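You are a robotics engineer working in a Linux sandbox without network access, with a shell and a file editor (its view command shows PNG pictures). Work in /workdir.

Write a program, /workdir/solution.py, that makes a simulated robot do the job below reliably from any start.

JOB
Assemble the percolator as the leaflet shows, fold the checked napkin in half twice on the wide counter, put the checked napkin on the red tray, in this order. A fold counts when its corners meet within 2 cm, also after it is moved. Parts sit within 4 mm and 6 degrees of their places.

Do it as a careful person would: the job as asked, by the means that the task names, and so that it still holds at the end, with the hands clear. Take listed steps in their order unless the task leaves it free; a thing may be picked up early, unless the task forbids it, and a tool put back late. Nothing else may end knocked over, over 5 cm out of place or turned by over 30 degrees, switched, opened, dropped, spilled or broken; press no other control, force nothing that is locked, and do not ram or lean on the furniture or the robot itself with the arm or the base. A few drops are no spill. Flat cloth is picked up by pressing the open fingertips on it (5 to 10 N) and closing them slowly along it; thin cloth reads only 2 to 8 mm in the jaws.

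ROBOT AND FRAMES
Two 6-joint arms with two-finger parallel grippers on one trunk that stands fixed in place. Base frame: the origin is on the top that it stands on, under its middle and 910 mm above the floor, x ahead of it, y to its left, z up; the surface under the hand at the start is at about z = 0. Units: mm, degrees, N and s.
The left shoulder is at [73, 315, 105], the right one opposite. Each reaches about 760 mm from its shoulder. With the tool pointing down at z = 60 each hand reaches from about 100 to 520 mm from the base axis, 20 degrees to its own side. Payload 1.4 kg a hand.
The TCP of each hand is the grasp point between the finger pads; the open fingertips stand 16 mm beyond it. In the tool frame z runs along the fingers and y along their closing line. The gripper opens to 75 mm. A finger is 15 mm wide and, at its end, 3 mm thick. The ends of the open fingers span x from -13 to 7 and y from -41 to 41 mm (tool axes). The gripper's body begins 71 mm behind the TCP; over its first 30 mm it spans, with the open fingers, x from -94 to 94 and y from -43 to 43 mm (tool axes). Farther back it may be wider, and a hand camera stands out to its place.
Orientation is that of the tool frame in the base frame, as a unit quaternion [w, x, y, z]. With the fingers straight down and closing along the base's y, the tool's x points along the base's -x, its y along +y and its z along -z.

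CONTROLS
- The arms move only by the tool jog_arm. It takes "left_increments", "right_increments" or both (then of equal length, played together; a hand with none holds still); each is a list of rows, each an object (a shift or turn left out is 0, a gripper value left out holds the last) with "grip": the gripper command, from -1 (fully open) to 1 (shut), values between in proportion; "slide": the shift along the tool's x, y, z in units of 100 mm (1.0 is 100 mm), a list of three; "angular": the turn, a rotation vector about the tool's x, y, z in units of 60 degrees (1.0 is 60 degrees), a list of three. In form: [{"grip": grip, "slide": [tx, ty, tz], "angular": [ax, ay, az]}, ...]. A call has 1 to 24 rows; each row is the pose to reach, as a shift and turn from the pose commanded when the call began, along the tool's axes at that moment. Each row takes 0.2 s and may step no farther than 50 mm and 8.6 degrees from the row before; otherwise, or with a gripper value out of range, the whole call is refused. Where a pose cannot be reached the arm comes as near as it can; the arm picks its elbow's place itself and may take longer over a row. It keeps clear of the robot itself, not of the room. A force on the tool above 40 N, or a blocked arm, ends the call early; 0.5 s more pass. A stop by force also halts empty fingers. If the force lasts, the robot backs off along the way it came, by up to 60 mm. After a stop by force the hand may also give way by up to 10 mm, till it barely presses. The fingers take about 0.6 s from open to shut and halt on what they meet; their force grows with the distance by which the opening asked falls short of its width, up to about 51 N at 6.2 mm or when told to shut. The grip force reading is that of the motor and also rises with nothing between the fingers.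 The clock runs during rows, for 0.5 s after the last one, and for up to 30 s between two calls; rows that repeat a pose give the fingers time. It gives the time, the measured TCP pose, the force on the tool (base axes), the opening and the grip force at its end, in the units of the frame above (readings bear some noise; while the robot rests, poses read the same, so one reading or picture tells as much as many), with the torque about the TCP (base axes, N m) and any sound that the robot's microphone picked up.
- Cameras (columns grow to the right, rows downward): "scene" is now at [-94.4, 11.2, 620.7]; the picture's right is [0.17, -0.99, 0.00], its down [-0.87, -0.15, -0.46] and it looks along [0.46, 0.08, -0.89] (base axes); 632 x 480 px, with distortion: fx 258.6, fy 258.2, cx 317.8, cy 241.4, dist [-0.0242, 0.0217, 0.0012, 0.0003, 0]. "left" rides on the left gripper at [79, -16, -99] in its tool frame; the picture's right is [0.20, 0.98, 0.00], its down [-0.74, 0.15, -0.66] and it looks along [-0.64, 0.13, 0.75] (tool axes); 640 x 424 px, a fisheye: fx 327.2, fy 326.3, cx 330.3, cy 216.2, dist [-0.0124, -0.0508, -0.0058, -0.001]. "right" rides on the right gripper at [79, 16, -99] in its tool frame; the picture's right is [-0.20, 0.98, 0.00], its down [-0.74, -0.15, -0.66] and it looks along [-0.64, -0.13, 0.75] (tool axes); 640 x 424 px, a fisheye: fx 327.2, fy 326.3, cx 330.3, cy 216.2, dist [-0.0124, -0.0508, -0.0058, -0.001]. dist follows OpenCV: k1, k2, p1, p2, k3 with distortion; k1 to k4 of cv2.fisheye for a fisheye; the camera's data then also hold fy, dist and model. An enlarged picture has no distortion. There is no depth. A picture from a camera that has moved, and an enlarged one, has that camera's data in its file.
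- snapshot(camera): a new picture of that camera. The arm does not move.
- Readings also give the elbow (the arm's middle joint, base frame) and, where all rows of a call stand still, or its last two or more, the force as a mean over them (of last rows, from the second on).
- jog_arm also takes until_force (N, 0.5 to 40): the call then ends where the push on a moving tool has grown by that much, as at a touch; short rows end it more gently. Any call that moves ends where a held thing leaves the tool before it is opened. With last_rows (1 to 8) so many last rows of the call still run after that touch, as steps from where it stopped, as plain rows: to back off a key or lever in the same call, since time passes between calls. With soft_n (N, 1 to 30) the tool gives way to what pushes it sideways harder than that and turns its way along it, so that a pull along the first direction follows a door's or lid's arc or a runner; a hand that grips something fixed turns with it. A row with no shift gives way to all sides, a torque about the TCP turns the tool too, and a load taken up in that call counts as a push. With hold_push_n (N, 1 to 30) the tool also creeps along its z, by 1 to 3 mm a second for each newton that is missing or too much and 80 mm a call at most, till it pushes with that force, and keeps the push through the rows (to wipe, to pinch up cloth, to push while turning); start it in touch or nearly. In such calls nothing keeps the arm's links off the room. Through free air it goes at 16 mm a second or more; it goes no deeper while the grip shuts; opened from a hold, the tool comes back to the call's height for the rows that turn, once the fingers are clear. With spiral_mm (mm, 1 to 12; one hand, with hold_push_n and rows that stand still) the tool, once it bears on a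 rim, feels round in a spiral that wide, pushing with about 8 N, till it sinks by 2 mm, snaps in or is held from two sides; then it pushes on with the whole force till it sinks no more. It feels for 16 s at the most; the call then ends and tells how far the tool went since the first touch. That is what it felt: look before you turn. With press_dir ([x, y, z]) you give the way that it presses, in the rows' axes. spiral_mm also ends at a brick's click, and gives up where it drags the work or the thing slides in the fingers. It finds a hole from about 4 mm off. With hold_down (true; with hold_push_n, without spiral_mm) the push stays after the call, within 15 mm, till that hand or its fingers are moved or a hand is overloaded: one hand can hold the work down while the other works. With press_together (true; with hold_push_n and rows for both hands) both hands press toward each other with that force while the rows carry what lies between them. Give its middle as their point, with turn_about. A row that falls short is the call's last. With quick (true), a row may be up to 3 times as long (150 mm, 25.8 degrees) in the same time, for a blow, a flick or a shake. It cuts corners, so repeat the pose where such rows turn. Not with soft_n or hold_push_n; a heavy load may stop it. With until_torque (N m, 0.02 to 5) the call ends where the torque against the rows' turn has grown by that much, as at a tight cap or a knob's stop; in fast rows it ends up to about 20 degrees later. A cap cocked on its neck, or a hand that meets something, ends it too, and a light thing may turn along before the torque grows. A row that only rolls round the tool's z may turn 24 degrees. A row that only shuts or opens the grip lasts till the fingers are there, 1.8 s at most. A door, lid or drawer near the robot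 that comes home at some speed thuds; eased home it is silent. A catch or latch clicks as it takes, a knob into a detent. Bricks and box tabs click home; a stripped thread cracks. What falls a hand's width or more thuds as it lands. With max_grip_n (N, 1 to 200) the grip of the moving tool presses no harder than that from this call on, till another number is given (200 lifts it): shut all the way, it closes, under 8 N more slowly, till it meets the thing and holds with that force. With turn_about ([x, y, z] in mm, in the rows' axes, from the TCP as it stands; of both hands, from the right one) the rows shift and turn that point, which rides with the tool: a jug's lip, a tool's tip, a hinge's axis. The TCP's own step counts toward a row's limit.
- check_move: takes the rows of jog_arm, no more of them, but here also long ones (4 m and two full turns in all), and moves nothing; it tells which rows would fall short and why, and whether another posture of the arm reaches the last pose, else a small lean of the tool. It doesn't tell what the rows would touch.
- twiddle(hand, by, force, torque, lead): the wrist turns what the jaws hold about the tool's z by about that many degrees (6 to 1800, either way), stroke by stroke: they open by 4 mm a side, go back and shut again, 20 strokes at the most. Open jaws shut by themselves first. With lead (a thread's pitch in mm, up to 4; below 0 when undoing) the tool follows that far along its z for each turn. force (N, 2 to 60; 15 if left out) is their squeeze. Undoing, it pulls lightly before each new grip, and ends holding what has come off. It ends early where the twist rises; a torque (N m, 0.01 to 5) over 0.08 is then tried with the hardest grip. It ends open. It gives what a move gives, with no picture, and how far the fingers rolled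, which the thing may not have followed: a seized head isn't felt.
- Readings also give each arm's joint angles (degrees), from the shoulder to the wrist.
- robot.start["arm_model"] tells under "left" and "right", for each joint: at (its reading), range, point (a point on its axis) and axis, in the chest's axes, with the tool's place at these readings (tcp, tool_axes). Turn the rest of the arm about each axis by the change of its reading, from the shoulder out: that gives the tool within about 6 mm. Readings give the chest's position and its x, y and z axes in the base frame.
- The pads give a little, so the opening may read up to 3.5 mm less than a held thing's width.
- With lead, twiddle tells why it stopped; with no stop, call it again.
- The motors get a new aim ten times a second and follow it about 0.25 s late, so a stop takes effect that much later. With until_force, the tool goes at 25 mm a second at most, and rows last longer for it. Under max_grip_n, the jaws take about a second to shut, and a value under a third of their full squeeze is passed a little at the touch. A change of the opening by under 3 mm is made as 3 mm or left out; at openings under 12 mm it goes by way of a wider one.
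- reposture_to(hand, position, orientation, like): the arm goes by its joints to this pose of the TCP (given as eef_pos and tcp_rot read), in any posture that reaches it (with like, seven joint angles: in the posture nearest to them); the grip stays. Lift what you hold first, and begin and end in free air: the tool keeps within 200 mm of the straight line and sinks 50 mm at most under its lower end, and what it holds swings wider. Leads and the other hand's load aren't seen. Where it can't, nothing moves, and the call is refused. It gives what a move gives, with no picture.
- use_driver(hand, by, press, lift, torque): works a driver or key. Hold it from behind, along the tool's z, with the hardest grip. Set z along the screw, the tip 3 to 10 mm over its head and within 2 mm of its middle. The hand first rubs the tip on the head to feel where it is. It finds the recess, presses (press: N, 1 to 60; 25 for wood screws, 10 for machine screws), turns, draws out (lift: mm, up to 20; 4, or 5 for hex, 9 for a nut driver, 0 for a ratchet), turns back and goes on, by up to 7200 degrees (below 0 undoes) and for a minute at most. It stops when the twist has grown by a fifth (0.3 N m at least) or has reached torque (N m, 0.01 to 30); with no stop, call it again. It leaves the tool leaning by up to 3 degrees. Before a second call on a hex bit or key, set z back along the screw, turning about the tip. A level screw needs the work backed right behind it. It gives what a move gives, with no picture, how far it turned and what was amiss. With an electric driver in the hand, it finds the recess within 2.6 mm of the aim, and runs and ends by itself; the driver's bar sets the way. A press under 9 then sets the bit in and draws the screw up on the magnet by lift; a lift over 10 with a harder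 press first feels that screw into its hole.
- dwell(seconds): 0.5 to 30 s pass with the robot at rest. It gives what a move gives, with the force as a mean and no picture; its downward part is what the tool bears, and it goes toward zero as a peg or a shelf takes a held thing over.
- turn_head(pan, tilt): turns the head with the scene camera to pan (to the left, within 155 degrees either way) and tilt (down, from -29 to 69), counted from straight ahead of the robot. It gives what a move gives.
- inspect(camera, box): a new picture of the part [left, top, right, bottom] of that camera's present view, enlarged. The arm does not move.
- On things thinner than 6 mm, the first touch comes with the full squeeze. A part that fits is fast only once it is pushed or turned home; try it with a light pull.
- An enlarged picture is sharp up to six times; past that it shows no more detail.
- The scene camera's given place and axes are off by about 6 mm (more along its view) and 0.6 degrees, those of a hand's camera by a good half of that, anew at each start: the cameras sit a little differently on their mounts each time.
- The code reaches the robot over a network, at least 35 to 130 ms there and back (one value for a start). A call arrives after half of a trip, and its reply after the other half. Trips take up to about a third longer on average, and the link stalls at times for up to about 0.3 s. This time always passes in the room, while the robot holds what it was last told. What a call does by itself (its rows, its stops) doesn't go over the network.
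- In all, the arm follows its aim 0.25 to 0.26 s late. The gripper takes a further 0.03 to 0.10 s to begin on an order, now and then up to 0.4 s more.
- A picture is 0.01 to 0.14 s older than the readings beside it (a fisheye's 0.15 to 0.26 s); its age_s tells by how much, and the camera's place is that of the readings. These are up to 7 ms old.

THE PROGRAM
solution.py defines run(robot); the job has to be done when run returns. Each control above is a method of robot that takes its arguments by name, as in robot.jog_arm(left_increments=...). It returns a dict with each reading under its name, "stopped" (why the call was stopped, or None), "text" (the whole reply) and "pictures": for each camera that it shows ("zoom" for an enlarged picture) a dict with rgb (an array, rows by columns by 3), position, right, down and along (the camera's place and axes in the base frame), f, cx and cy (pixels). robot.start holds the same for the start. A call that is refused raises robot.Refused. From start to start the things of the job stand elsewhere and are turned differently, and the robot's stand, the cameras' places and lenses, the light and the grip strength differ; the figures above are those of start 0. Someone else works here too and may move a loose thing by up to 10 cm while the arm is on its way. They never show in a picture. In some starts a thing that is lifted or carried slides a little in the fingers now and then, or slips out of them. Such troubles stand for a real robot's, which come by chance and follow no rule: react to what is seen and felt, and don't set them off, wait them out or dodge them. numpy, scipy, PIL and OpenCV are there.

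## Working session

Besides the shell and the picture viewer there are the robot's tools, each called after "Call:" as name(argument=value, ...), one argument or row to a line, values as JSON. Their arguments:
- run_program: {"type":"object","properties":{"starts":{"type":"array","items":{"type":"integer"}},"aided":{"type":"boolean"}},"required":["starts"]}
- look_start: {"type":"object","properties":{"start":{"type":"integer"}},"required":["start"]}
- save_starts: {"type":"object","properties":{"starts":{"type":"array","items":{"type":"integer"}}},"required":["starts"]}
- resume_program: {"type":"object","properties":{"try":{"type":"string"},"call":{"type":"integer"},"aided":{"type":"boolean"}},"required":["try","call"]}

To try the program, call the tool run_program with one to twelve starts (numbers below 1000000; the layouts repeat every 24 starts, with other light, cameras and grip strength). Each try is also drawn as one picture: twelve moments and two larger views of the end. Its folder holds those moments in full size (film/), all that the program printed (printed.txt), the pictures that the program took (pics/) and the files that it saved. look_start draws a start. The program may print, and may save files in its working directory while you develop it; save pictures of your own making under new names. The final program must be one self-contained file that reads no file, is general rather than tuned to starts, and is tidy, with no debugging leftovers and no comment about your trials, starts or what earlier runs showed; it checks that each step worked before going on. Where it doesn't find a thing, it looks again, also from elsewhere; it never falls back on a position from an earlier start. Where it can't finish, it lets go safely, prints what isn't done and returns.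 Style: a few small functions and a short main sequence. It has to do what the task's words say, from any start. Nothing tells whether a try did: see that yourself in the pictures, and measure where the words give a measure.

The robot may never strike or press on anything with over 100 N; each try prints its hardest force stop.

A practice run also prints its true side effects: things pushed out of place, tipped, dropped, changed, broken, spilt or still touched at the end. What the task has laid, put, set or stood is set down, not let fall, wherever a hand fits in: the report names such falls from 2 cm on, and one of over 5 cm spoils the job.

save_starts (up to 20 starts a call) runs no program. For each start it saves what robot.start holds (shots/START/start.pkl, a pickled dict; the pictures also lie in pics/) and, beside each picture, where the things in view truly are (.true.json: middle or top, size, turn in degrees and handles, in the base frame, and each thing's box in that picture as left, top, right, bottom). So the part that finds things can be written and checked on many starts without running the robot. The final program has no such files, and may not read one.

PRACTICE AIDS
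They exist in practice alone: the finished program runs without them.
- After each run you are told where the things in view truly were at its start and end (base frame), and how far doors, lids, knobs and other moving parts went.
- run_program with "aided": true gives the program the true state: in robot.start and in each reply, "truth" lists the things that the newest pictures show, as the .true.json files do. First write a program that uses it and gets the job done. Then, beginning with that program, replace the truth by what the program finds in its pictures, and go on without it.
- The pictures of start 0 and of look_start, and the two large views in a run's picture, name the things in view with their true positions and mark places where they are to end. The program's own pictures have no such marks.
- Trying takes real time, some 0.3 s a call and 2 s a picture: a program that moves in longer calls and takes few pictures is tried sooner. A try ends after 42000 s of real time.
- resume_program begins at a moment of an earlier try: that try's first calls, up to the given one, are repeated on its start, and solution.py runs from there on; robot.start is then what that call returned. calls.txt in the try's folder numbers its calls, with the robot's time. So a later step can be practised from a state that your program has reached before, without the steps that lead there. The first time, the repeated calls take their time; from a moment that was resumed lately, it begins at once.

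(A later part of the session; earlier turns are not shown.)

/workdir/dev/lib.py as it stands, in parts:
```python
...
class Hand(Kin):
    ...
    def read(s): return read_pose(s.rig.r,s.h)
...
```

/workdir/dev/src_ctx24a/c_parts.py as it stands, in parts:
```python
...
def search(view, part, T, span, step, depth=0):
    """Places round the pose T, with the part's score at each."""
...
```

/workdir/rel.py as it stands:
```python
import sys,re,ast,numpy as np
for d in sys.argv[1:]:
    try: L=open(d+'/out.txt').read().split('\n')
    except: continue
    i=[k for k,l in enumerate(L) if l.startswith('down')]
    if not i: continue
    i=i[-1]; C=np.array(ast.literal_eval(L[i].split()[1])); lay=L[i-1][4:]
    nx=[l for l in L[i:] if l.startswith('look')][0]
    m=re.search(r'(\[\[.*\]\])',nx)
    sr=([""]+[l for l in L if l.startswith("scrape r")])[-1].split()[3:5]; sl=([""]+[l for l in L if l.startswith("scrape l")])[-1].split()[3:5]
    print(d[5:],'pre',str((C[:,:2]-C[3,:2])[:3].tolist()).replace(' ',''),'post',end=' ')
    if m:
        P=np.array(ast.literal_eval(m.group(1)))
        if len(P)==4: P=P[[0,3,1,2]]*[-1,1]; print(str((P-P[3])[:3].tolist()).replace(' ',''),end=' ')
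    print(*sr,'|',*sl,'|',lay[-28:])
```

View /workdir/pics/m.png

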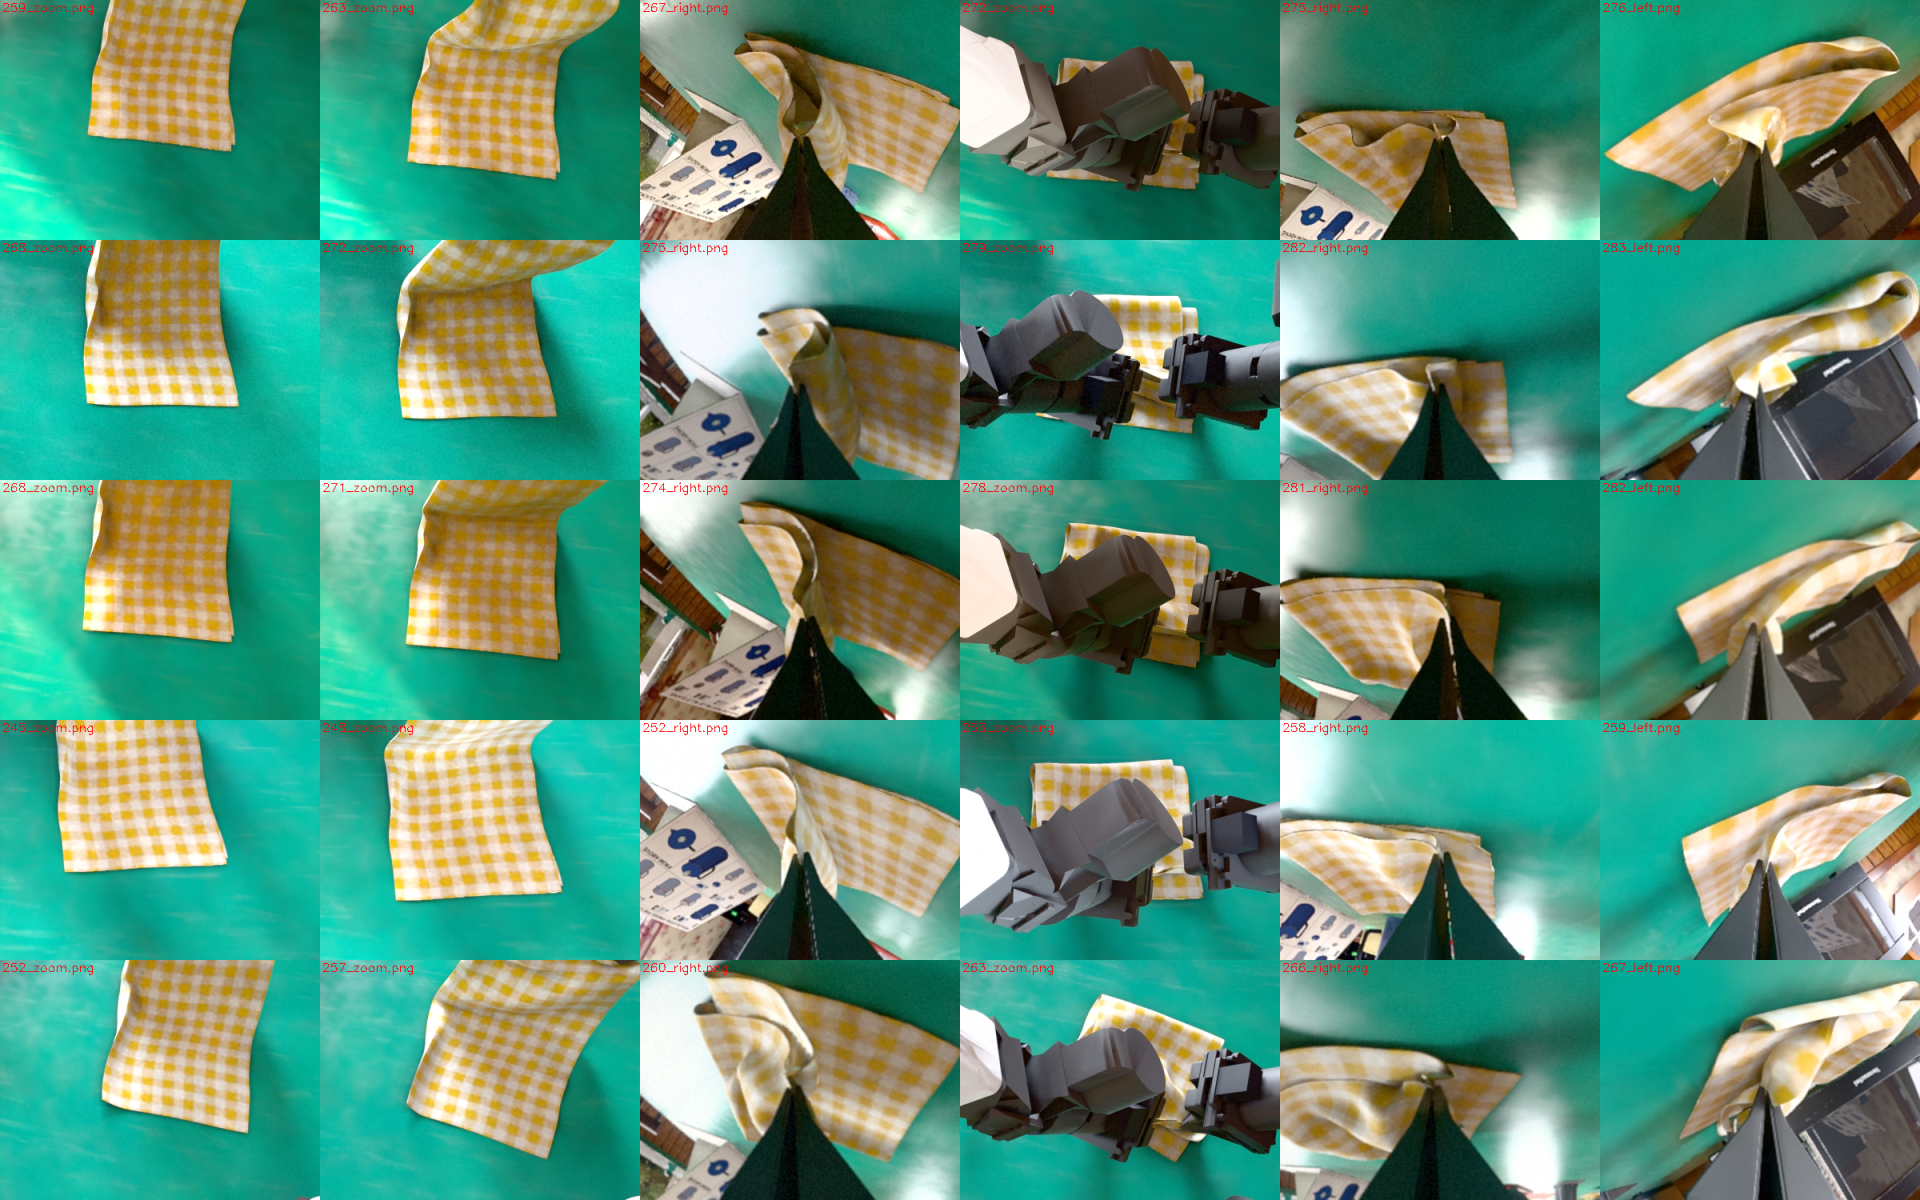

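```bash
cd /workdir && python3 rel.py runs/161_* runs/166_* runs/167_* 2>&1 | sed 's/_start/:/' | cut -c1-170
```

```text
161:168 pre [[-34,8],[-37,7],[-9,-1]] post [[-29,5],[-29,4],[-9,-1]] 3.10 46 | 2.10 44 | 285:231/130 283:36=-2,5
161:169 pre [[-32,-3],[-35,7],[-8,-7]] post [[-19,-4],[-21,2],[-9,-6]] 1.90 44 | 1.90 45 | 276:233/126 266:35=2,2
161:170 pre [[-38,7],[-40,11],[-7,-1]] post [[-29,-2],[-33,13],[-6,0]] 2.20 45 | 2.20 43 | 273:232/127 269:39=2,1
161:171 pre [[-27,2],[-31,-1],[-14,-6]] post [[-16,-5],[-22,-5],[-14,-6]] 2.30 37 | 1.60 38 | 270:240/127 266:33=4,-4
161:173 pre [[-25,14],[-28,13],[-11,-5]] post [[-15,4],[-18,6],[-11,-5]] 1.80 52 | 1.90 44 | /127 272:45=11,11 270:32=5,7
161:174 pre [[-34,3],[-48,39],[7,-9]] post [[-12,-12],[-48,33],[8,-9]] 1.60 55 | 1.90 46 | 26 289:25=-10,-10 290:45=0,0
161:175 pre [[-28,11],[-31,13],[-8,-2]] post [[-25,1],[-30,10],[-9,-3]] 1.80 42 | 2.10 28 | 266:242/127 256:39=3,4
161:176 pre [[-29,10],[-31,9],[-2,-3]] post [[-15,2],[-15,4],[-2,-2]] 2.20 52 | 1.90 37 | 273:238/127 277:32=-1,11
161:177 pre [[-35,0],[-34,-7],[-11,-5]] post [[-26,-3],[-19,-10],[-11,-6]] 2.20 52 | 1.90 36 | 292:229/128 280:36=2,0
161:183 pre [[-29,10],[-31,3],[-11,-2]] post [[-13,6],[-9,0],[-11,1]] 2.30 44 | 1.40 32 | 265:247/130 243:31=3,1
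161:191 pre [[-26,10],[-30,5],[-11,-6]] post [[-20,-5],[-16,0],[-12,-7]] 2.20 43 | 1.80 38 | 127 282:39=11,11 297:25=6,12
166:160 pre [[-23,16],[-23,13],[-6,-3]] post [[-8,9],[-7,10],[-6,-2]] 2.30 47 | 1.90 43 | 279:233/127 267:25=5,7
166:167 pre [[-28,42],[-25,9],[-13,-7]] post [[3,37],[-2,1],[-13,-3]] 1.90 50 | 2.20 23 | 2/131 272:189/132 255:25=4,8
166:168 pre [[-22,7],[-26,6],[-8,0]] post [[-14,-4],[-19,-1],[-8,-2]] 2.30 46 | 2.90 35 | 278:232/129 276:22=3,-2
166:170 pre [[-22,10],[-24,6],[-7,-3]] post [[-13,-1],[-10,3],[-9,-2]] 2.40 47 | 2.00 42 | 289:224/129 283:24=6,12
166:174 pre [[-12,8],[-68,106],[5,-11]] post [[-44,-37],[-82,95],[7,-9]] 1.60 56 | 1.60 40 | 295:225/129 286:19=-4,-14
166:194 pre [[-19,5],[-23,29],[3,-5]] post [[0,-8],[6,16],[2,-5]] 2.30 44 | 2.70 34 | 293:221/129 265:32=7,3
166:205 pre [[-25,17],[-28,0],[-14,-7]] post [[-11,5],[-23,-1],[-14,-5]] 2.00 49 | 1.90 40 | 257:256/129 242:28=9,10
166:206 pre [[-15,14],[-18,15],[-6,2]] post [[-7,2],[2,4],[-7,1]] 3.10 36 | 1.80 37 | 286:230/128 290:28=13,1
166:207 pre [[-43,4],[-44,-3],[-23,-5]] post [[-20,8],[-25,3],[-23,5]] 2.00 46 | 1.70 20 | 28 225:184/132 225:10=-11,-6
166:213 pre [[-18,14],[-22,-2],[-12,2]] post [[-8,-4],[-16,-7],[-12,3]] 1.50 53 | 3.00 43 | 271:246/129 265:23=2,-5
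166:214 pre [[-26,-8],[-28,-3],[-22,-10]] post [[13,0],[18,1],[-23,-1]] 2.30 41 | 2.30 33 | 130 239:41=14,6 218:34=13,11
167:167 pre [[-33,15],[-34,-2],[-13,-1]] post [[-31,13],[-35,-4],[-14,-1]] 2.20 51 | 2.00 38 | 269:241/130 254:30=4,10
167:174 pre [[-22,4],[-25,-2],[-9,-5]] post [[-9,-6],[-10,-6],[-9,-3]] 2.60 67 | 1.90 37 | 277:232/127 265:27=2,2
167:194 pre [[-17,11],[-20,2],[-6,12]] post [[1,1],[-8,-5],[-5,16]] 2.50 43 | 1.80 41 | 128 267:181/131 260:26=6,-13
167:207 pre [[-22,12],[-20,-4],[-7,-1]] post [[-15,-1],[0,-7],[-8,0]] 2.30 51 | 2.30 39 | 269:245/126 262:23=4,3
167:213 pre [[-27,5],[-31,3],[-8,-2]] post [[-16,-3],[-17,-7],[-7,-2]] 1.90 41 | 4.20 27 | 292:227/128 284:29=-2,1
167:214 pre [[-27,7],[-31,3],[-10,-5]] post [[-1,19],[-1,16],[-10,-4]] 2.50 42 | 1.80 38 | 283:227/128 268:33=7,0
sn't undo a ridge. wrist self-levels in one direction only. 
```

```bash
cd /workdir && cat tags.py; python3 tags.py "L:0 L:1 R d:0 d:1 p:0 p:1 z" 240 runs/167_start167 runs/167_start214 runs/167_start174 runs/167_start207 runs/167_start213 runs/166_start205
```

```text
import cv2,numpy as np,sys,glob
# tags.py "a b c:0 c:1" size dirs
tags=sys.argv[1].split(); S=int(sys.argv[2]); rows=[]
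def g(im): return (255*(im/max(np.percentile(im,99),1)).clip(0,1)**.75).astype(np.uint8)
for d in sys.argv[3:]:
    ims=[]
    for t in tags:
        t,_,i=t.partition(':')
        try: im=cv2.imread(sorted(glob.glob(f'{d}/s*_{t}.jpg'))[int(i or -1)])
        except: im=np.zeros((480,632,3),np.uint8)
        im=im if im.shape[0]==260 else im[60:400,130:498] if t=='look' else im[60:440,110:522] if im.shape[0]==480 else im[:,90:550]
        ims.append(cv2.resize(g(im),(S,S*12//13),interpolation=cv2.INTER_AREA))
    r=np.hstack(ims); cv2.putText(r,d[5:],(2,14),0,.5,(0,255,255),1)
    n=-(-len(tags)*S//1950); k=-(-len(tags)//n); r=np.hstack([r,np.zeros((r.shape[0],(k*n-len(tags))*S,3),np.uint8)]); rows+=np.split(r,n,1)
cv2.imwrite('pics/m.png',np.vstack(rows))
```

View /workdir/pics/m.png

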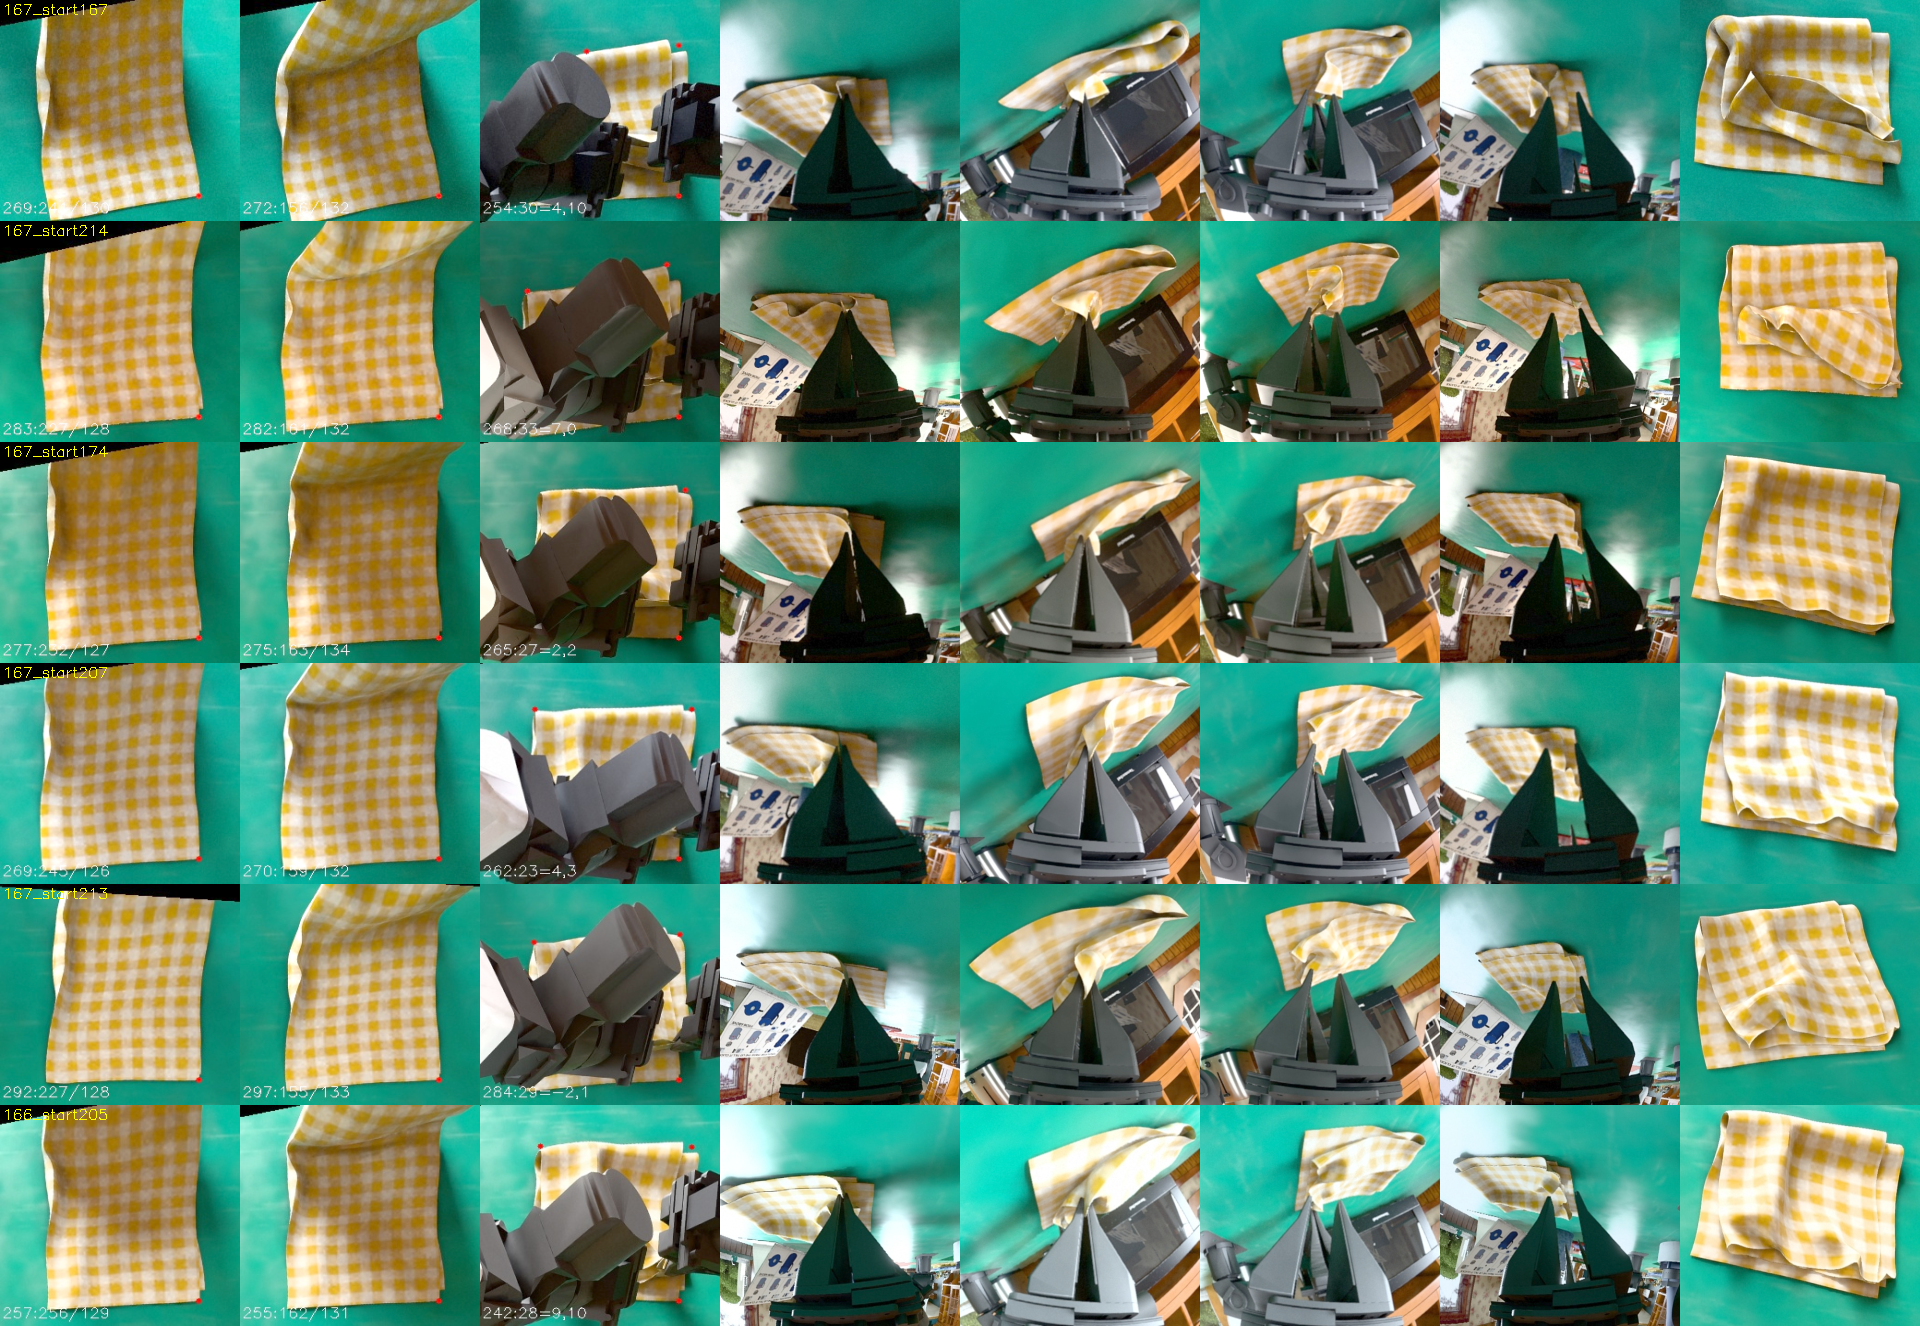

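```bash
cd /workdir && cat > /tmp/ang2.py <<'E'
import cv2,glob,numpy as np,sys,re
def ang(f):
    im=cv2.imread(f).astype(float)+4; m=(im[...,2]>0.7*im[...,1])&(im[...,1]>40)
    m=cv2.morphologyEx(m.astype(np.uint8),cv2.MORPH_OPEN,np.ones((5,5)))>0
    ys=np.arange(110,205); L=[np.argmax(m[y]) for y in ys]; R=[259-np.argmax(m[y,::-1]) for y in ys]
    Y,X=np.nonzero(m); s=Y-X; k=s>s.max()-3; M=(230-Y[k].mean(),215-X[k].mean())
    return [*np.degrees([np.polyfit(ys,L,1)[0],np.polyfit(ys,R,1)[0]]).round().astype(int).tolist(),round(M[0]),round(M[1])]
out=[]
for d in sorted(sum([glob.glob(f'runs/{n}_*') for n in sys.argv[1:]],[])):
    fs=sorted(glob.glob(d+'/s*_L.jpg')); z=glob.glob(d+'/s999_z.jpg')
    if len(fs)<2 or not z: continue
    T=open(d+'/out.txt').read(); lay=T[T.index('\nlay'):].split('\n')[1]; ex=re.findall(r'=(\S+)',lay); sp=re.search(r'span.* (\d+)\S*\n',T)[1]
    a=ang(fs[0]); b=ang(fs[1]); out.append((b[2],d[5:].replace('_start',':'),a,b,ex[0],len(ex),sp,z[0]))
out.sort(key=lambda o:o[0]); ims=[]
for o in out:
    print(*[str(x).replace(' ','') for x in o[1:7]]); im=cv2.resize(cv2.imread(o[7])[60:440,110:522],(190,175)); im=(255*(im/np.percentile(im,99)).clip(0,1)).astype(np.uint8); cv2.putText(im,f'{o[1]} {o[0]:.0f} r{o[5]}',(2,14),0,.5,(0,0,255),2); ims.append(im)
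while len(ims)%10: ims.append(ims[0]*0)
cv2.imwrite('pics/m.png',np.vstack([np.hstack(ims[i:i+10]) for i in range(0,len(ims),10)]))
E
python3 /tmp/ang2.py 161 166 167
```

```text
166:168 [-2,9,-21,164] [-1,11,-28,162] 3,-2 1 94
167:167 [4,10,-28,160] [6,12,-28,159] 4,10 1 107
161:170 [0,7,-18,163] [2,9,-22,162] 2,1 1 124
167:214 [-1,8,-16,164] [-1,7,-16,164] 7,0 1 116
161:174 [8,9,-15,165] [9,9,-15,163] -10,-10 2 129
161:175 [-2,6,-16,168] [-3,4,-12,168] 3,4 1 119
167:174 [-2,6,-14,161] [-2,4,-12,161] 2,2 1 115
167:207 [-3,4,-12,168] [-4,3,-12,167] 4,3 1 111
167:213 [-6,0,-2,164] [-3,3,-12,164] -2,1 1 100
161:171 [0,8,-10,163] [-1,7,-11,164] 4,-4 1 115
161:191 [-4,6,-9,164] [-2,7,-11,164] 11,11 2 116
166:170 [-4,4,-11,165] [-3,4,-11,164] 6,12 1 126
161:176 [-1,4,-3,167] [0,6,-10,168] -1,11 1 109
166:206 [-11,-8,24,166] [-2,4,-10,169] 13,1 1 115
161:168 [-6,2,-4,165] [-2,5,-9,164] -2,5 1 116
166:174 [11,12,-23,163] [6,7,-9,164] -4,-14 1 129
166:205 [-2,7,-9,162] [-3,5,-8,163] 9,10 1 109
161:173 [-3,5,-5,165] [-1,5,-5,166] 11,11 2 120
161:177 [-1,9,-19,161] [-3,3,-5,163] 2,0 1 109
166:160 [-4,4,-8,168] [-5,1,-2,168] 5,7 1 127
166:213 [-5,1,-4,166] [-5,0,-1,165] 2,-5 1 104
161:183 [-1,3,-6,162] [-6,-2,5,163] 3,1 1 97
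161:169 [-2,6,-4,165] [-5,1,7,165] 2,2 1 130
166:194 [3,10,-19,171] [-5,0,9,172] 7,3 1 133
166:214 [-1,6,-9,164] [-4,-4,12,162] 14,6 2 106
166:167 [13,19,-28,158] [-9,-6,16,161] 4,8 1 103
166:207 [-2,4,-6,165] [-5,-7,22,160] -11,-6 1 99
167:194 [11,7,-17,167] [-8,-8,22,166] 6,-13 1 116
```

View /workdir/pics/m.png

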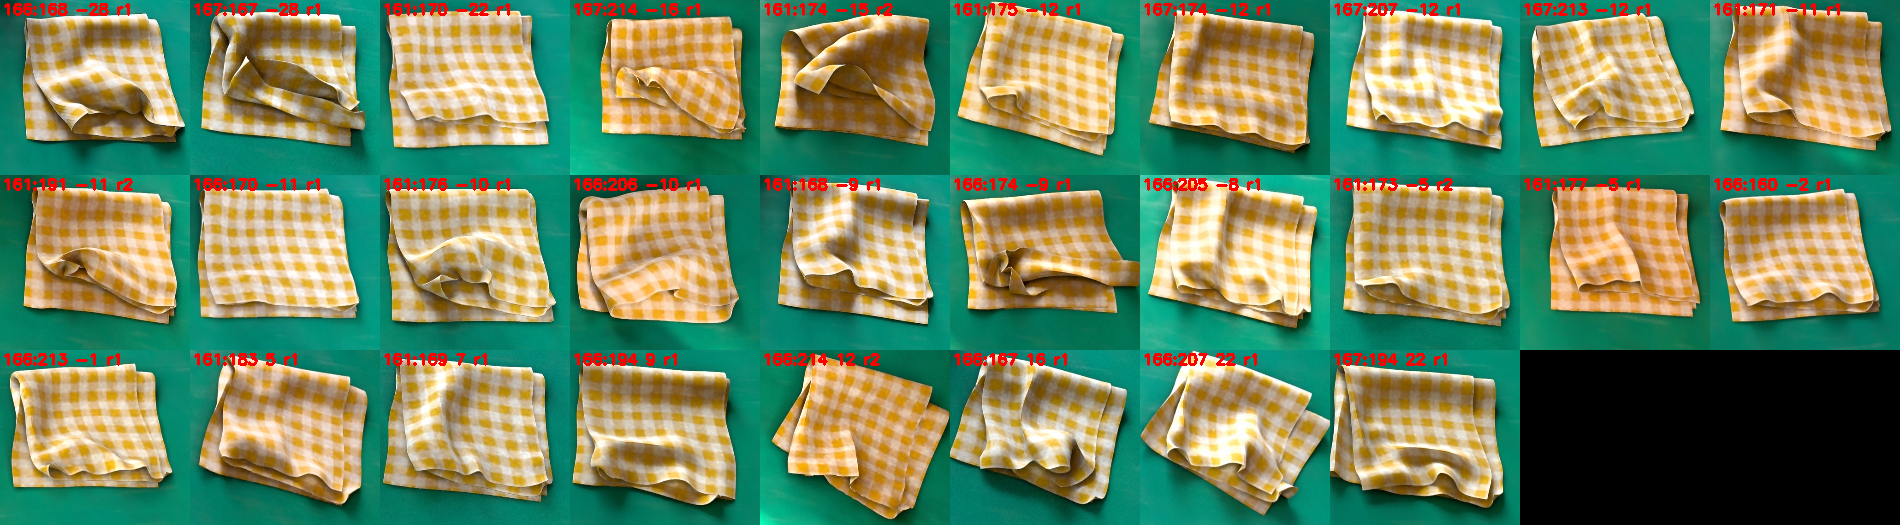

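```bash
cd /workdir && for d in runs/166_* runs/167_*; do s=$(grep -h '^span' $d/out.txt | tail -1); [ -n "$s" ] && echo ${d:5} $s $(grep -h '^scrape l' $d/out.txt | tail -1 | cut -c9-70); done; tail -5 runs/167_start205/out.txt | cut -c1-200; cat runs/167_start215/out.txt | cut -c1-170
```

```text
166_start160 span 104 122 126 127+2.5 [5,-1,(-37,12),(-63,44)] 1.90 43
166_start167 span 81+-0.3 99 102 103+0.9 [6,1,(-31,7),(-51,18)] 2.20 23
166_start168 span 79 91 94+0.3 94+3.3 [4,0,(-34,6),(-52,23)] 2.90 35
166_start170 span 100+0.8 123 124+0.6 126+1.1 [2,1,(-32,10),(-59,42)] 2.00 42
166_start174 span 97 125 127+0.5 129+1.0 [5,-1,(-31,4),(-61,35)] 1.60 40
166_start194 span 108+-0.3 130 131+0.4 133+1.2 [2,2,(-27,11),(-54,37)] 2.70 34
166_start205 span 81 105 107 109+1.0 [5,0,(-29,4),(-54,21)] 1.90 40
166_start206 span 96+-0.3 111 113+0.7 115+0.9 [5,0,(-36,11),(-63,41)] 1.80 37
166_start207 span 81 96 98 99+1.8 [4,-1,(-35,5),(-61,32)] 1.70 20
166_start213 span 81 98 101+0.4 104+0.8 [5,0,(-36,8),(-66,36)] 3.00 43
166_start214 span 75 102 105+0.4 106+1.1 [4,3,(-31,3),(-57,25)] 2.30 33
167_start167 span 75 101+0.7 104+0.5 107+0.8 [4,6,(-29,5,5),(-62,28,-8)] 2.00 38
167_start174 span 90 111+-0.3 114 115+1.2 [6,6,(-32,5,4),(-59,36,-14)] 1.90 37
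167_start194 span 95 112 114 116+1.1 [2,6,(-31,10,6),(-55,33,-14)] 1.80 41
167_start207 span 107 107 109 111+1.3 [4,5,(-23,4,4),(-43,15,-5)] 2.30 39
167_start213 span 83+1.5 94 97+0.5 100+1.3 [4,7,(-33,13,-3),(-61,41,-13)] 4.20 27
167_start214 span 95 112+0.6 116 116+2.3 [4,6,(-25,4,4),(-63,40,-13)] 1.80 38
touch right 2.08
scrape r [8,2,(-23,4,4),(-24,14,4)] 2.20 43 [[-5,-2,14],[12,-3,17]]
touch left 3.14
TROUBLE fold the napkin is not where it was seen
FAILED the napkin is not where it was seen
mount left [-0.5 -0.2 0.5] 0.17
look [ 374. -127.] 0 [328. 333.] gaps z 2 # 13
look [ 374. -127.] 0 [329. 334.] gaps z 2 # 16
arr 374 -127 0 -22 > 419 -187 0 10
approach right [ 374.4 -127. ] 120.33 0 62.00
touch right 0.57
slid [ 44. -60. -0.] 35
look [ 410. -184.] 2 [319. 326.] gaps z 11 # 72
arr 410 -184 2 -7 > 419 -187 0 10
approach right [ 410.3 -184.3] 92.07 0 62.00
touch right -1.17
slid [ 9. -3. -5.] 3
look [ 414. -188.] 1 [313. 324.] gaps z 18 # 88
arr 414 -188 1 0 > 419 -187 0 10
stances [10. -1. 0.] [-5. -1. 0.] 9.39
mount right [-2.2 -0.9 -4.5] 0.28
NOTE None ['left hand out of reach, approached as far as the arm can: row 1 (row 1: joint 4 at its end (1 is at the shoulder); short by 4.0 mm and 0.0 degrees)']
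touch left -2.71
touch right -4.93
pinch 1.80 1.80
gath l e-1.9 t-1.0 -1,2,0/-1 6,4,1/-2 12,5,1/-2 30,6,3/-4 17,-5,8/9 asym 40
gath r e-2.0 t-1.0 7,6,4/3 13,7,2/4 19,8,-2/4 25,10,-14/4 10,-9,-36/-2 asym -4
lopsided 34.20 3.32
TROUBLE fold the fingers miss the middle of the napkin
look [ 411. -196.] -1 [322. 326.] gaps z 18 # 138
arr 411 -196 -1 -24 > 455 -180 -1 15
approach right [ 410.8 -195.7] 88.68 0 62.00
touch right -2.90
slid [45. 14. -0.] 0
look [ 445. -186.] -1 [309. 320.] gaps z 33 # 158
arr 445 -186 -1 7 > 455 -180 -1 15
stances [20. -1. 0.] [-5. -1. 0.] 12.47
touch left -2.78
touch right -4.95
pinch 1.60 2.10
gath l e3.9 t-1.5 3,5,0/-6 9,6,-1/-6 15,7,0/-7 32,7,-1/-8 14,-10,-2/7 asym 23
gath r e-2.4 t-1.2 3,5,2/1 10,8,1/5 16,9,-3/6 22,10,-19/8 11,-6,-38/-3 asym -9
lopsided 0 -0.03
touch left 0.82
touch right -4.00
look [ 353. -180.] 5 [166. 348.] gaps 49 27 [[-4,-27],[38,-31]] z 17 # 205
look [ 353. -180.] 5 [166. 348.] gaps 49 27 [[-4,-27],[38,-31]] z 17 # 206
arr 353 -180 95 -50 > 295 -180 0 20
approach right [ 353.4 -180.3] 364.81 0 24.67
touch right -2.15
slid [-54. 5. -99.] 12
look [ 295. -176.] -1 [342. 172.] gaps 51 28 [[-28,0],[-27,-43]] z 17 # 243
arr 295 -176 -1 20 > 295 -180 0 20
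touch right 1.47
scrape r [6,0,(-17,10,1),(-20,22,1)] 2.10 6 [[1,-60,53],[46,-4,13]]
touch right 1.50
scrape r [7,1,(-21,13,1),(-24,26,0)] 1.60 28 [[41,-3,2],[55,-21,25]]
touch right -1.94
scrape r [7,0,(-13,11,-1),(-19,23,0)] 2.30 0 [[-13,-66,53],[34,-5,12]]
touch right 1.94
scrape r [5,1,(-22,12,0),(-26,24,0)] 2.30 19 [[33,-3,15],[69,-26,8]]
touch right -0.49
scrape r [6,1,(-22,13,0),(-29,25,-1)] 2.30 21 [[33,-4,15],[68,-28,6]]
touch right -0.86
TROUBLE fold the fingers do not catch the corner
FAILED the fingers do not catch the corner
```

```bash
cd /workdir && ls runs/167_start215/*.jpg | head -30 | xargs -n1 basename | tr '\n' ' '; ls runs/167_start205/pics | tail -8 | tr '\n' ' '; python3 - <<'E'
import cv2,glob,numpy as np
fs=sorted(glob.glob('runs/167_start215/s*_look.jpg'))
ims=[cv2.imread(f) for f in (fs[2],fs[4],fs[6])]
ps=sorted(glob.glob('runs/167_start205/pics/*left.png'))[-2:]
ims+=[cv2.resize(cv2.imread(p),(632,480)) for p in ps]+[cv2.resize(cv2.imread(sorted(glob.glob('runs/167_start215/s*_u.jpg'))[5]),(632,480))]
ims=[cv2.resize((255*(im/np.percentile(im,99)).clip(0,1)**.8).astype(np.uint8),(500,380)) for im in ims]
cv2.imwrite('pics/m.png',np.vstack([np.hstack(ims[:3]),np.hstack(ims[3:])]))
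E
```

```text
f001_pot.jpg f002_pot.jpg f003_pot.jpg f004_pot.jpg s004_look.jpg s013_look.jpg s016_look.jpg s072_look.jpg s088_look.jpg s099_u.jpg s112_u.jpg s117_u.jpg s119_u.jpg s123_u.jpg s129_u.jpg s138_look.jpg s158_look.jpg s168_u.jpg s176_u.jpg s180_u.jpg s182_u.jpg s186_u.jpg s191_u.jpg s202_e.jpg s205_look.jpg s206_look.jpg s243_look.jpg s259_a.jpg s261_b.jpg s266_c.jpg 163_zoom.json 163_zoom.png 168_left.json 168_left.png 170_left.json 170_left.png 174_left.json 174_left.png 
```

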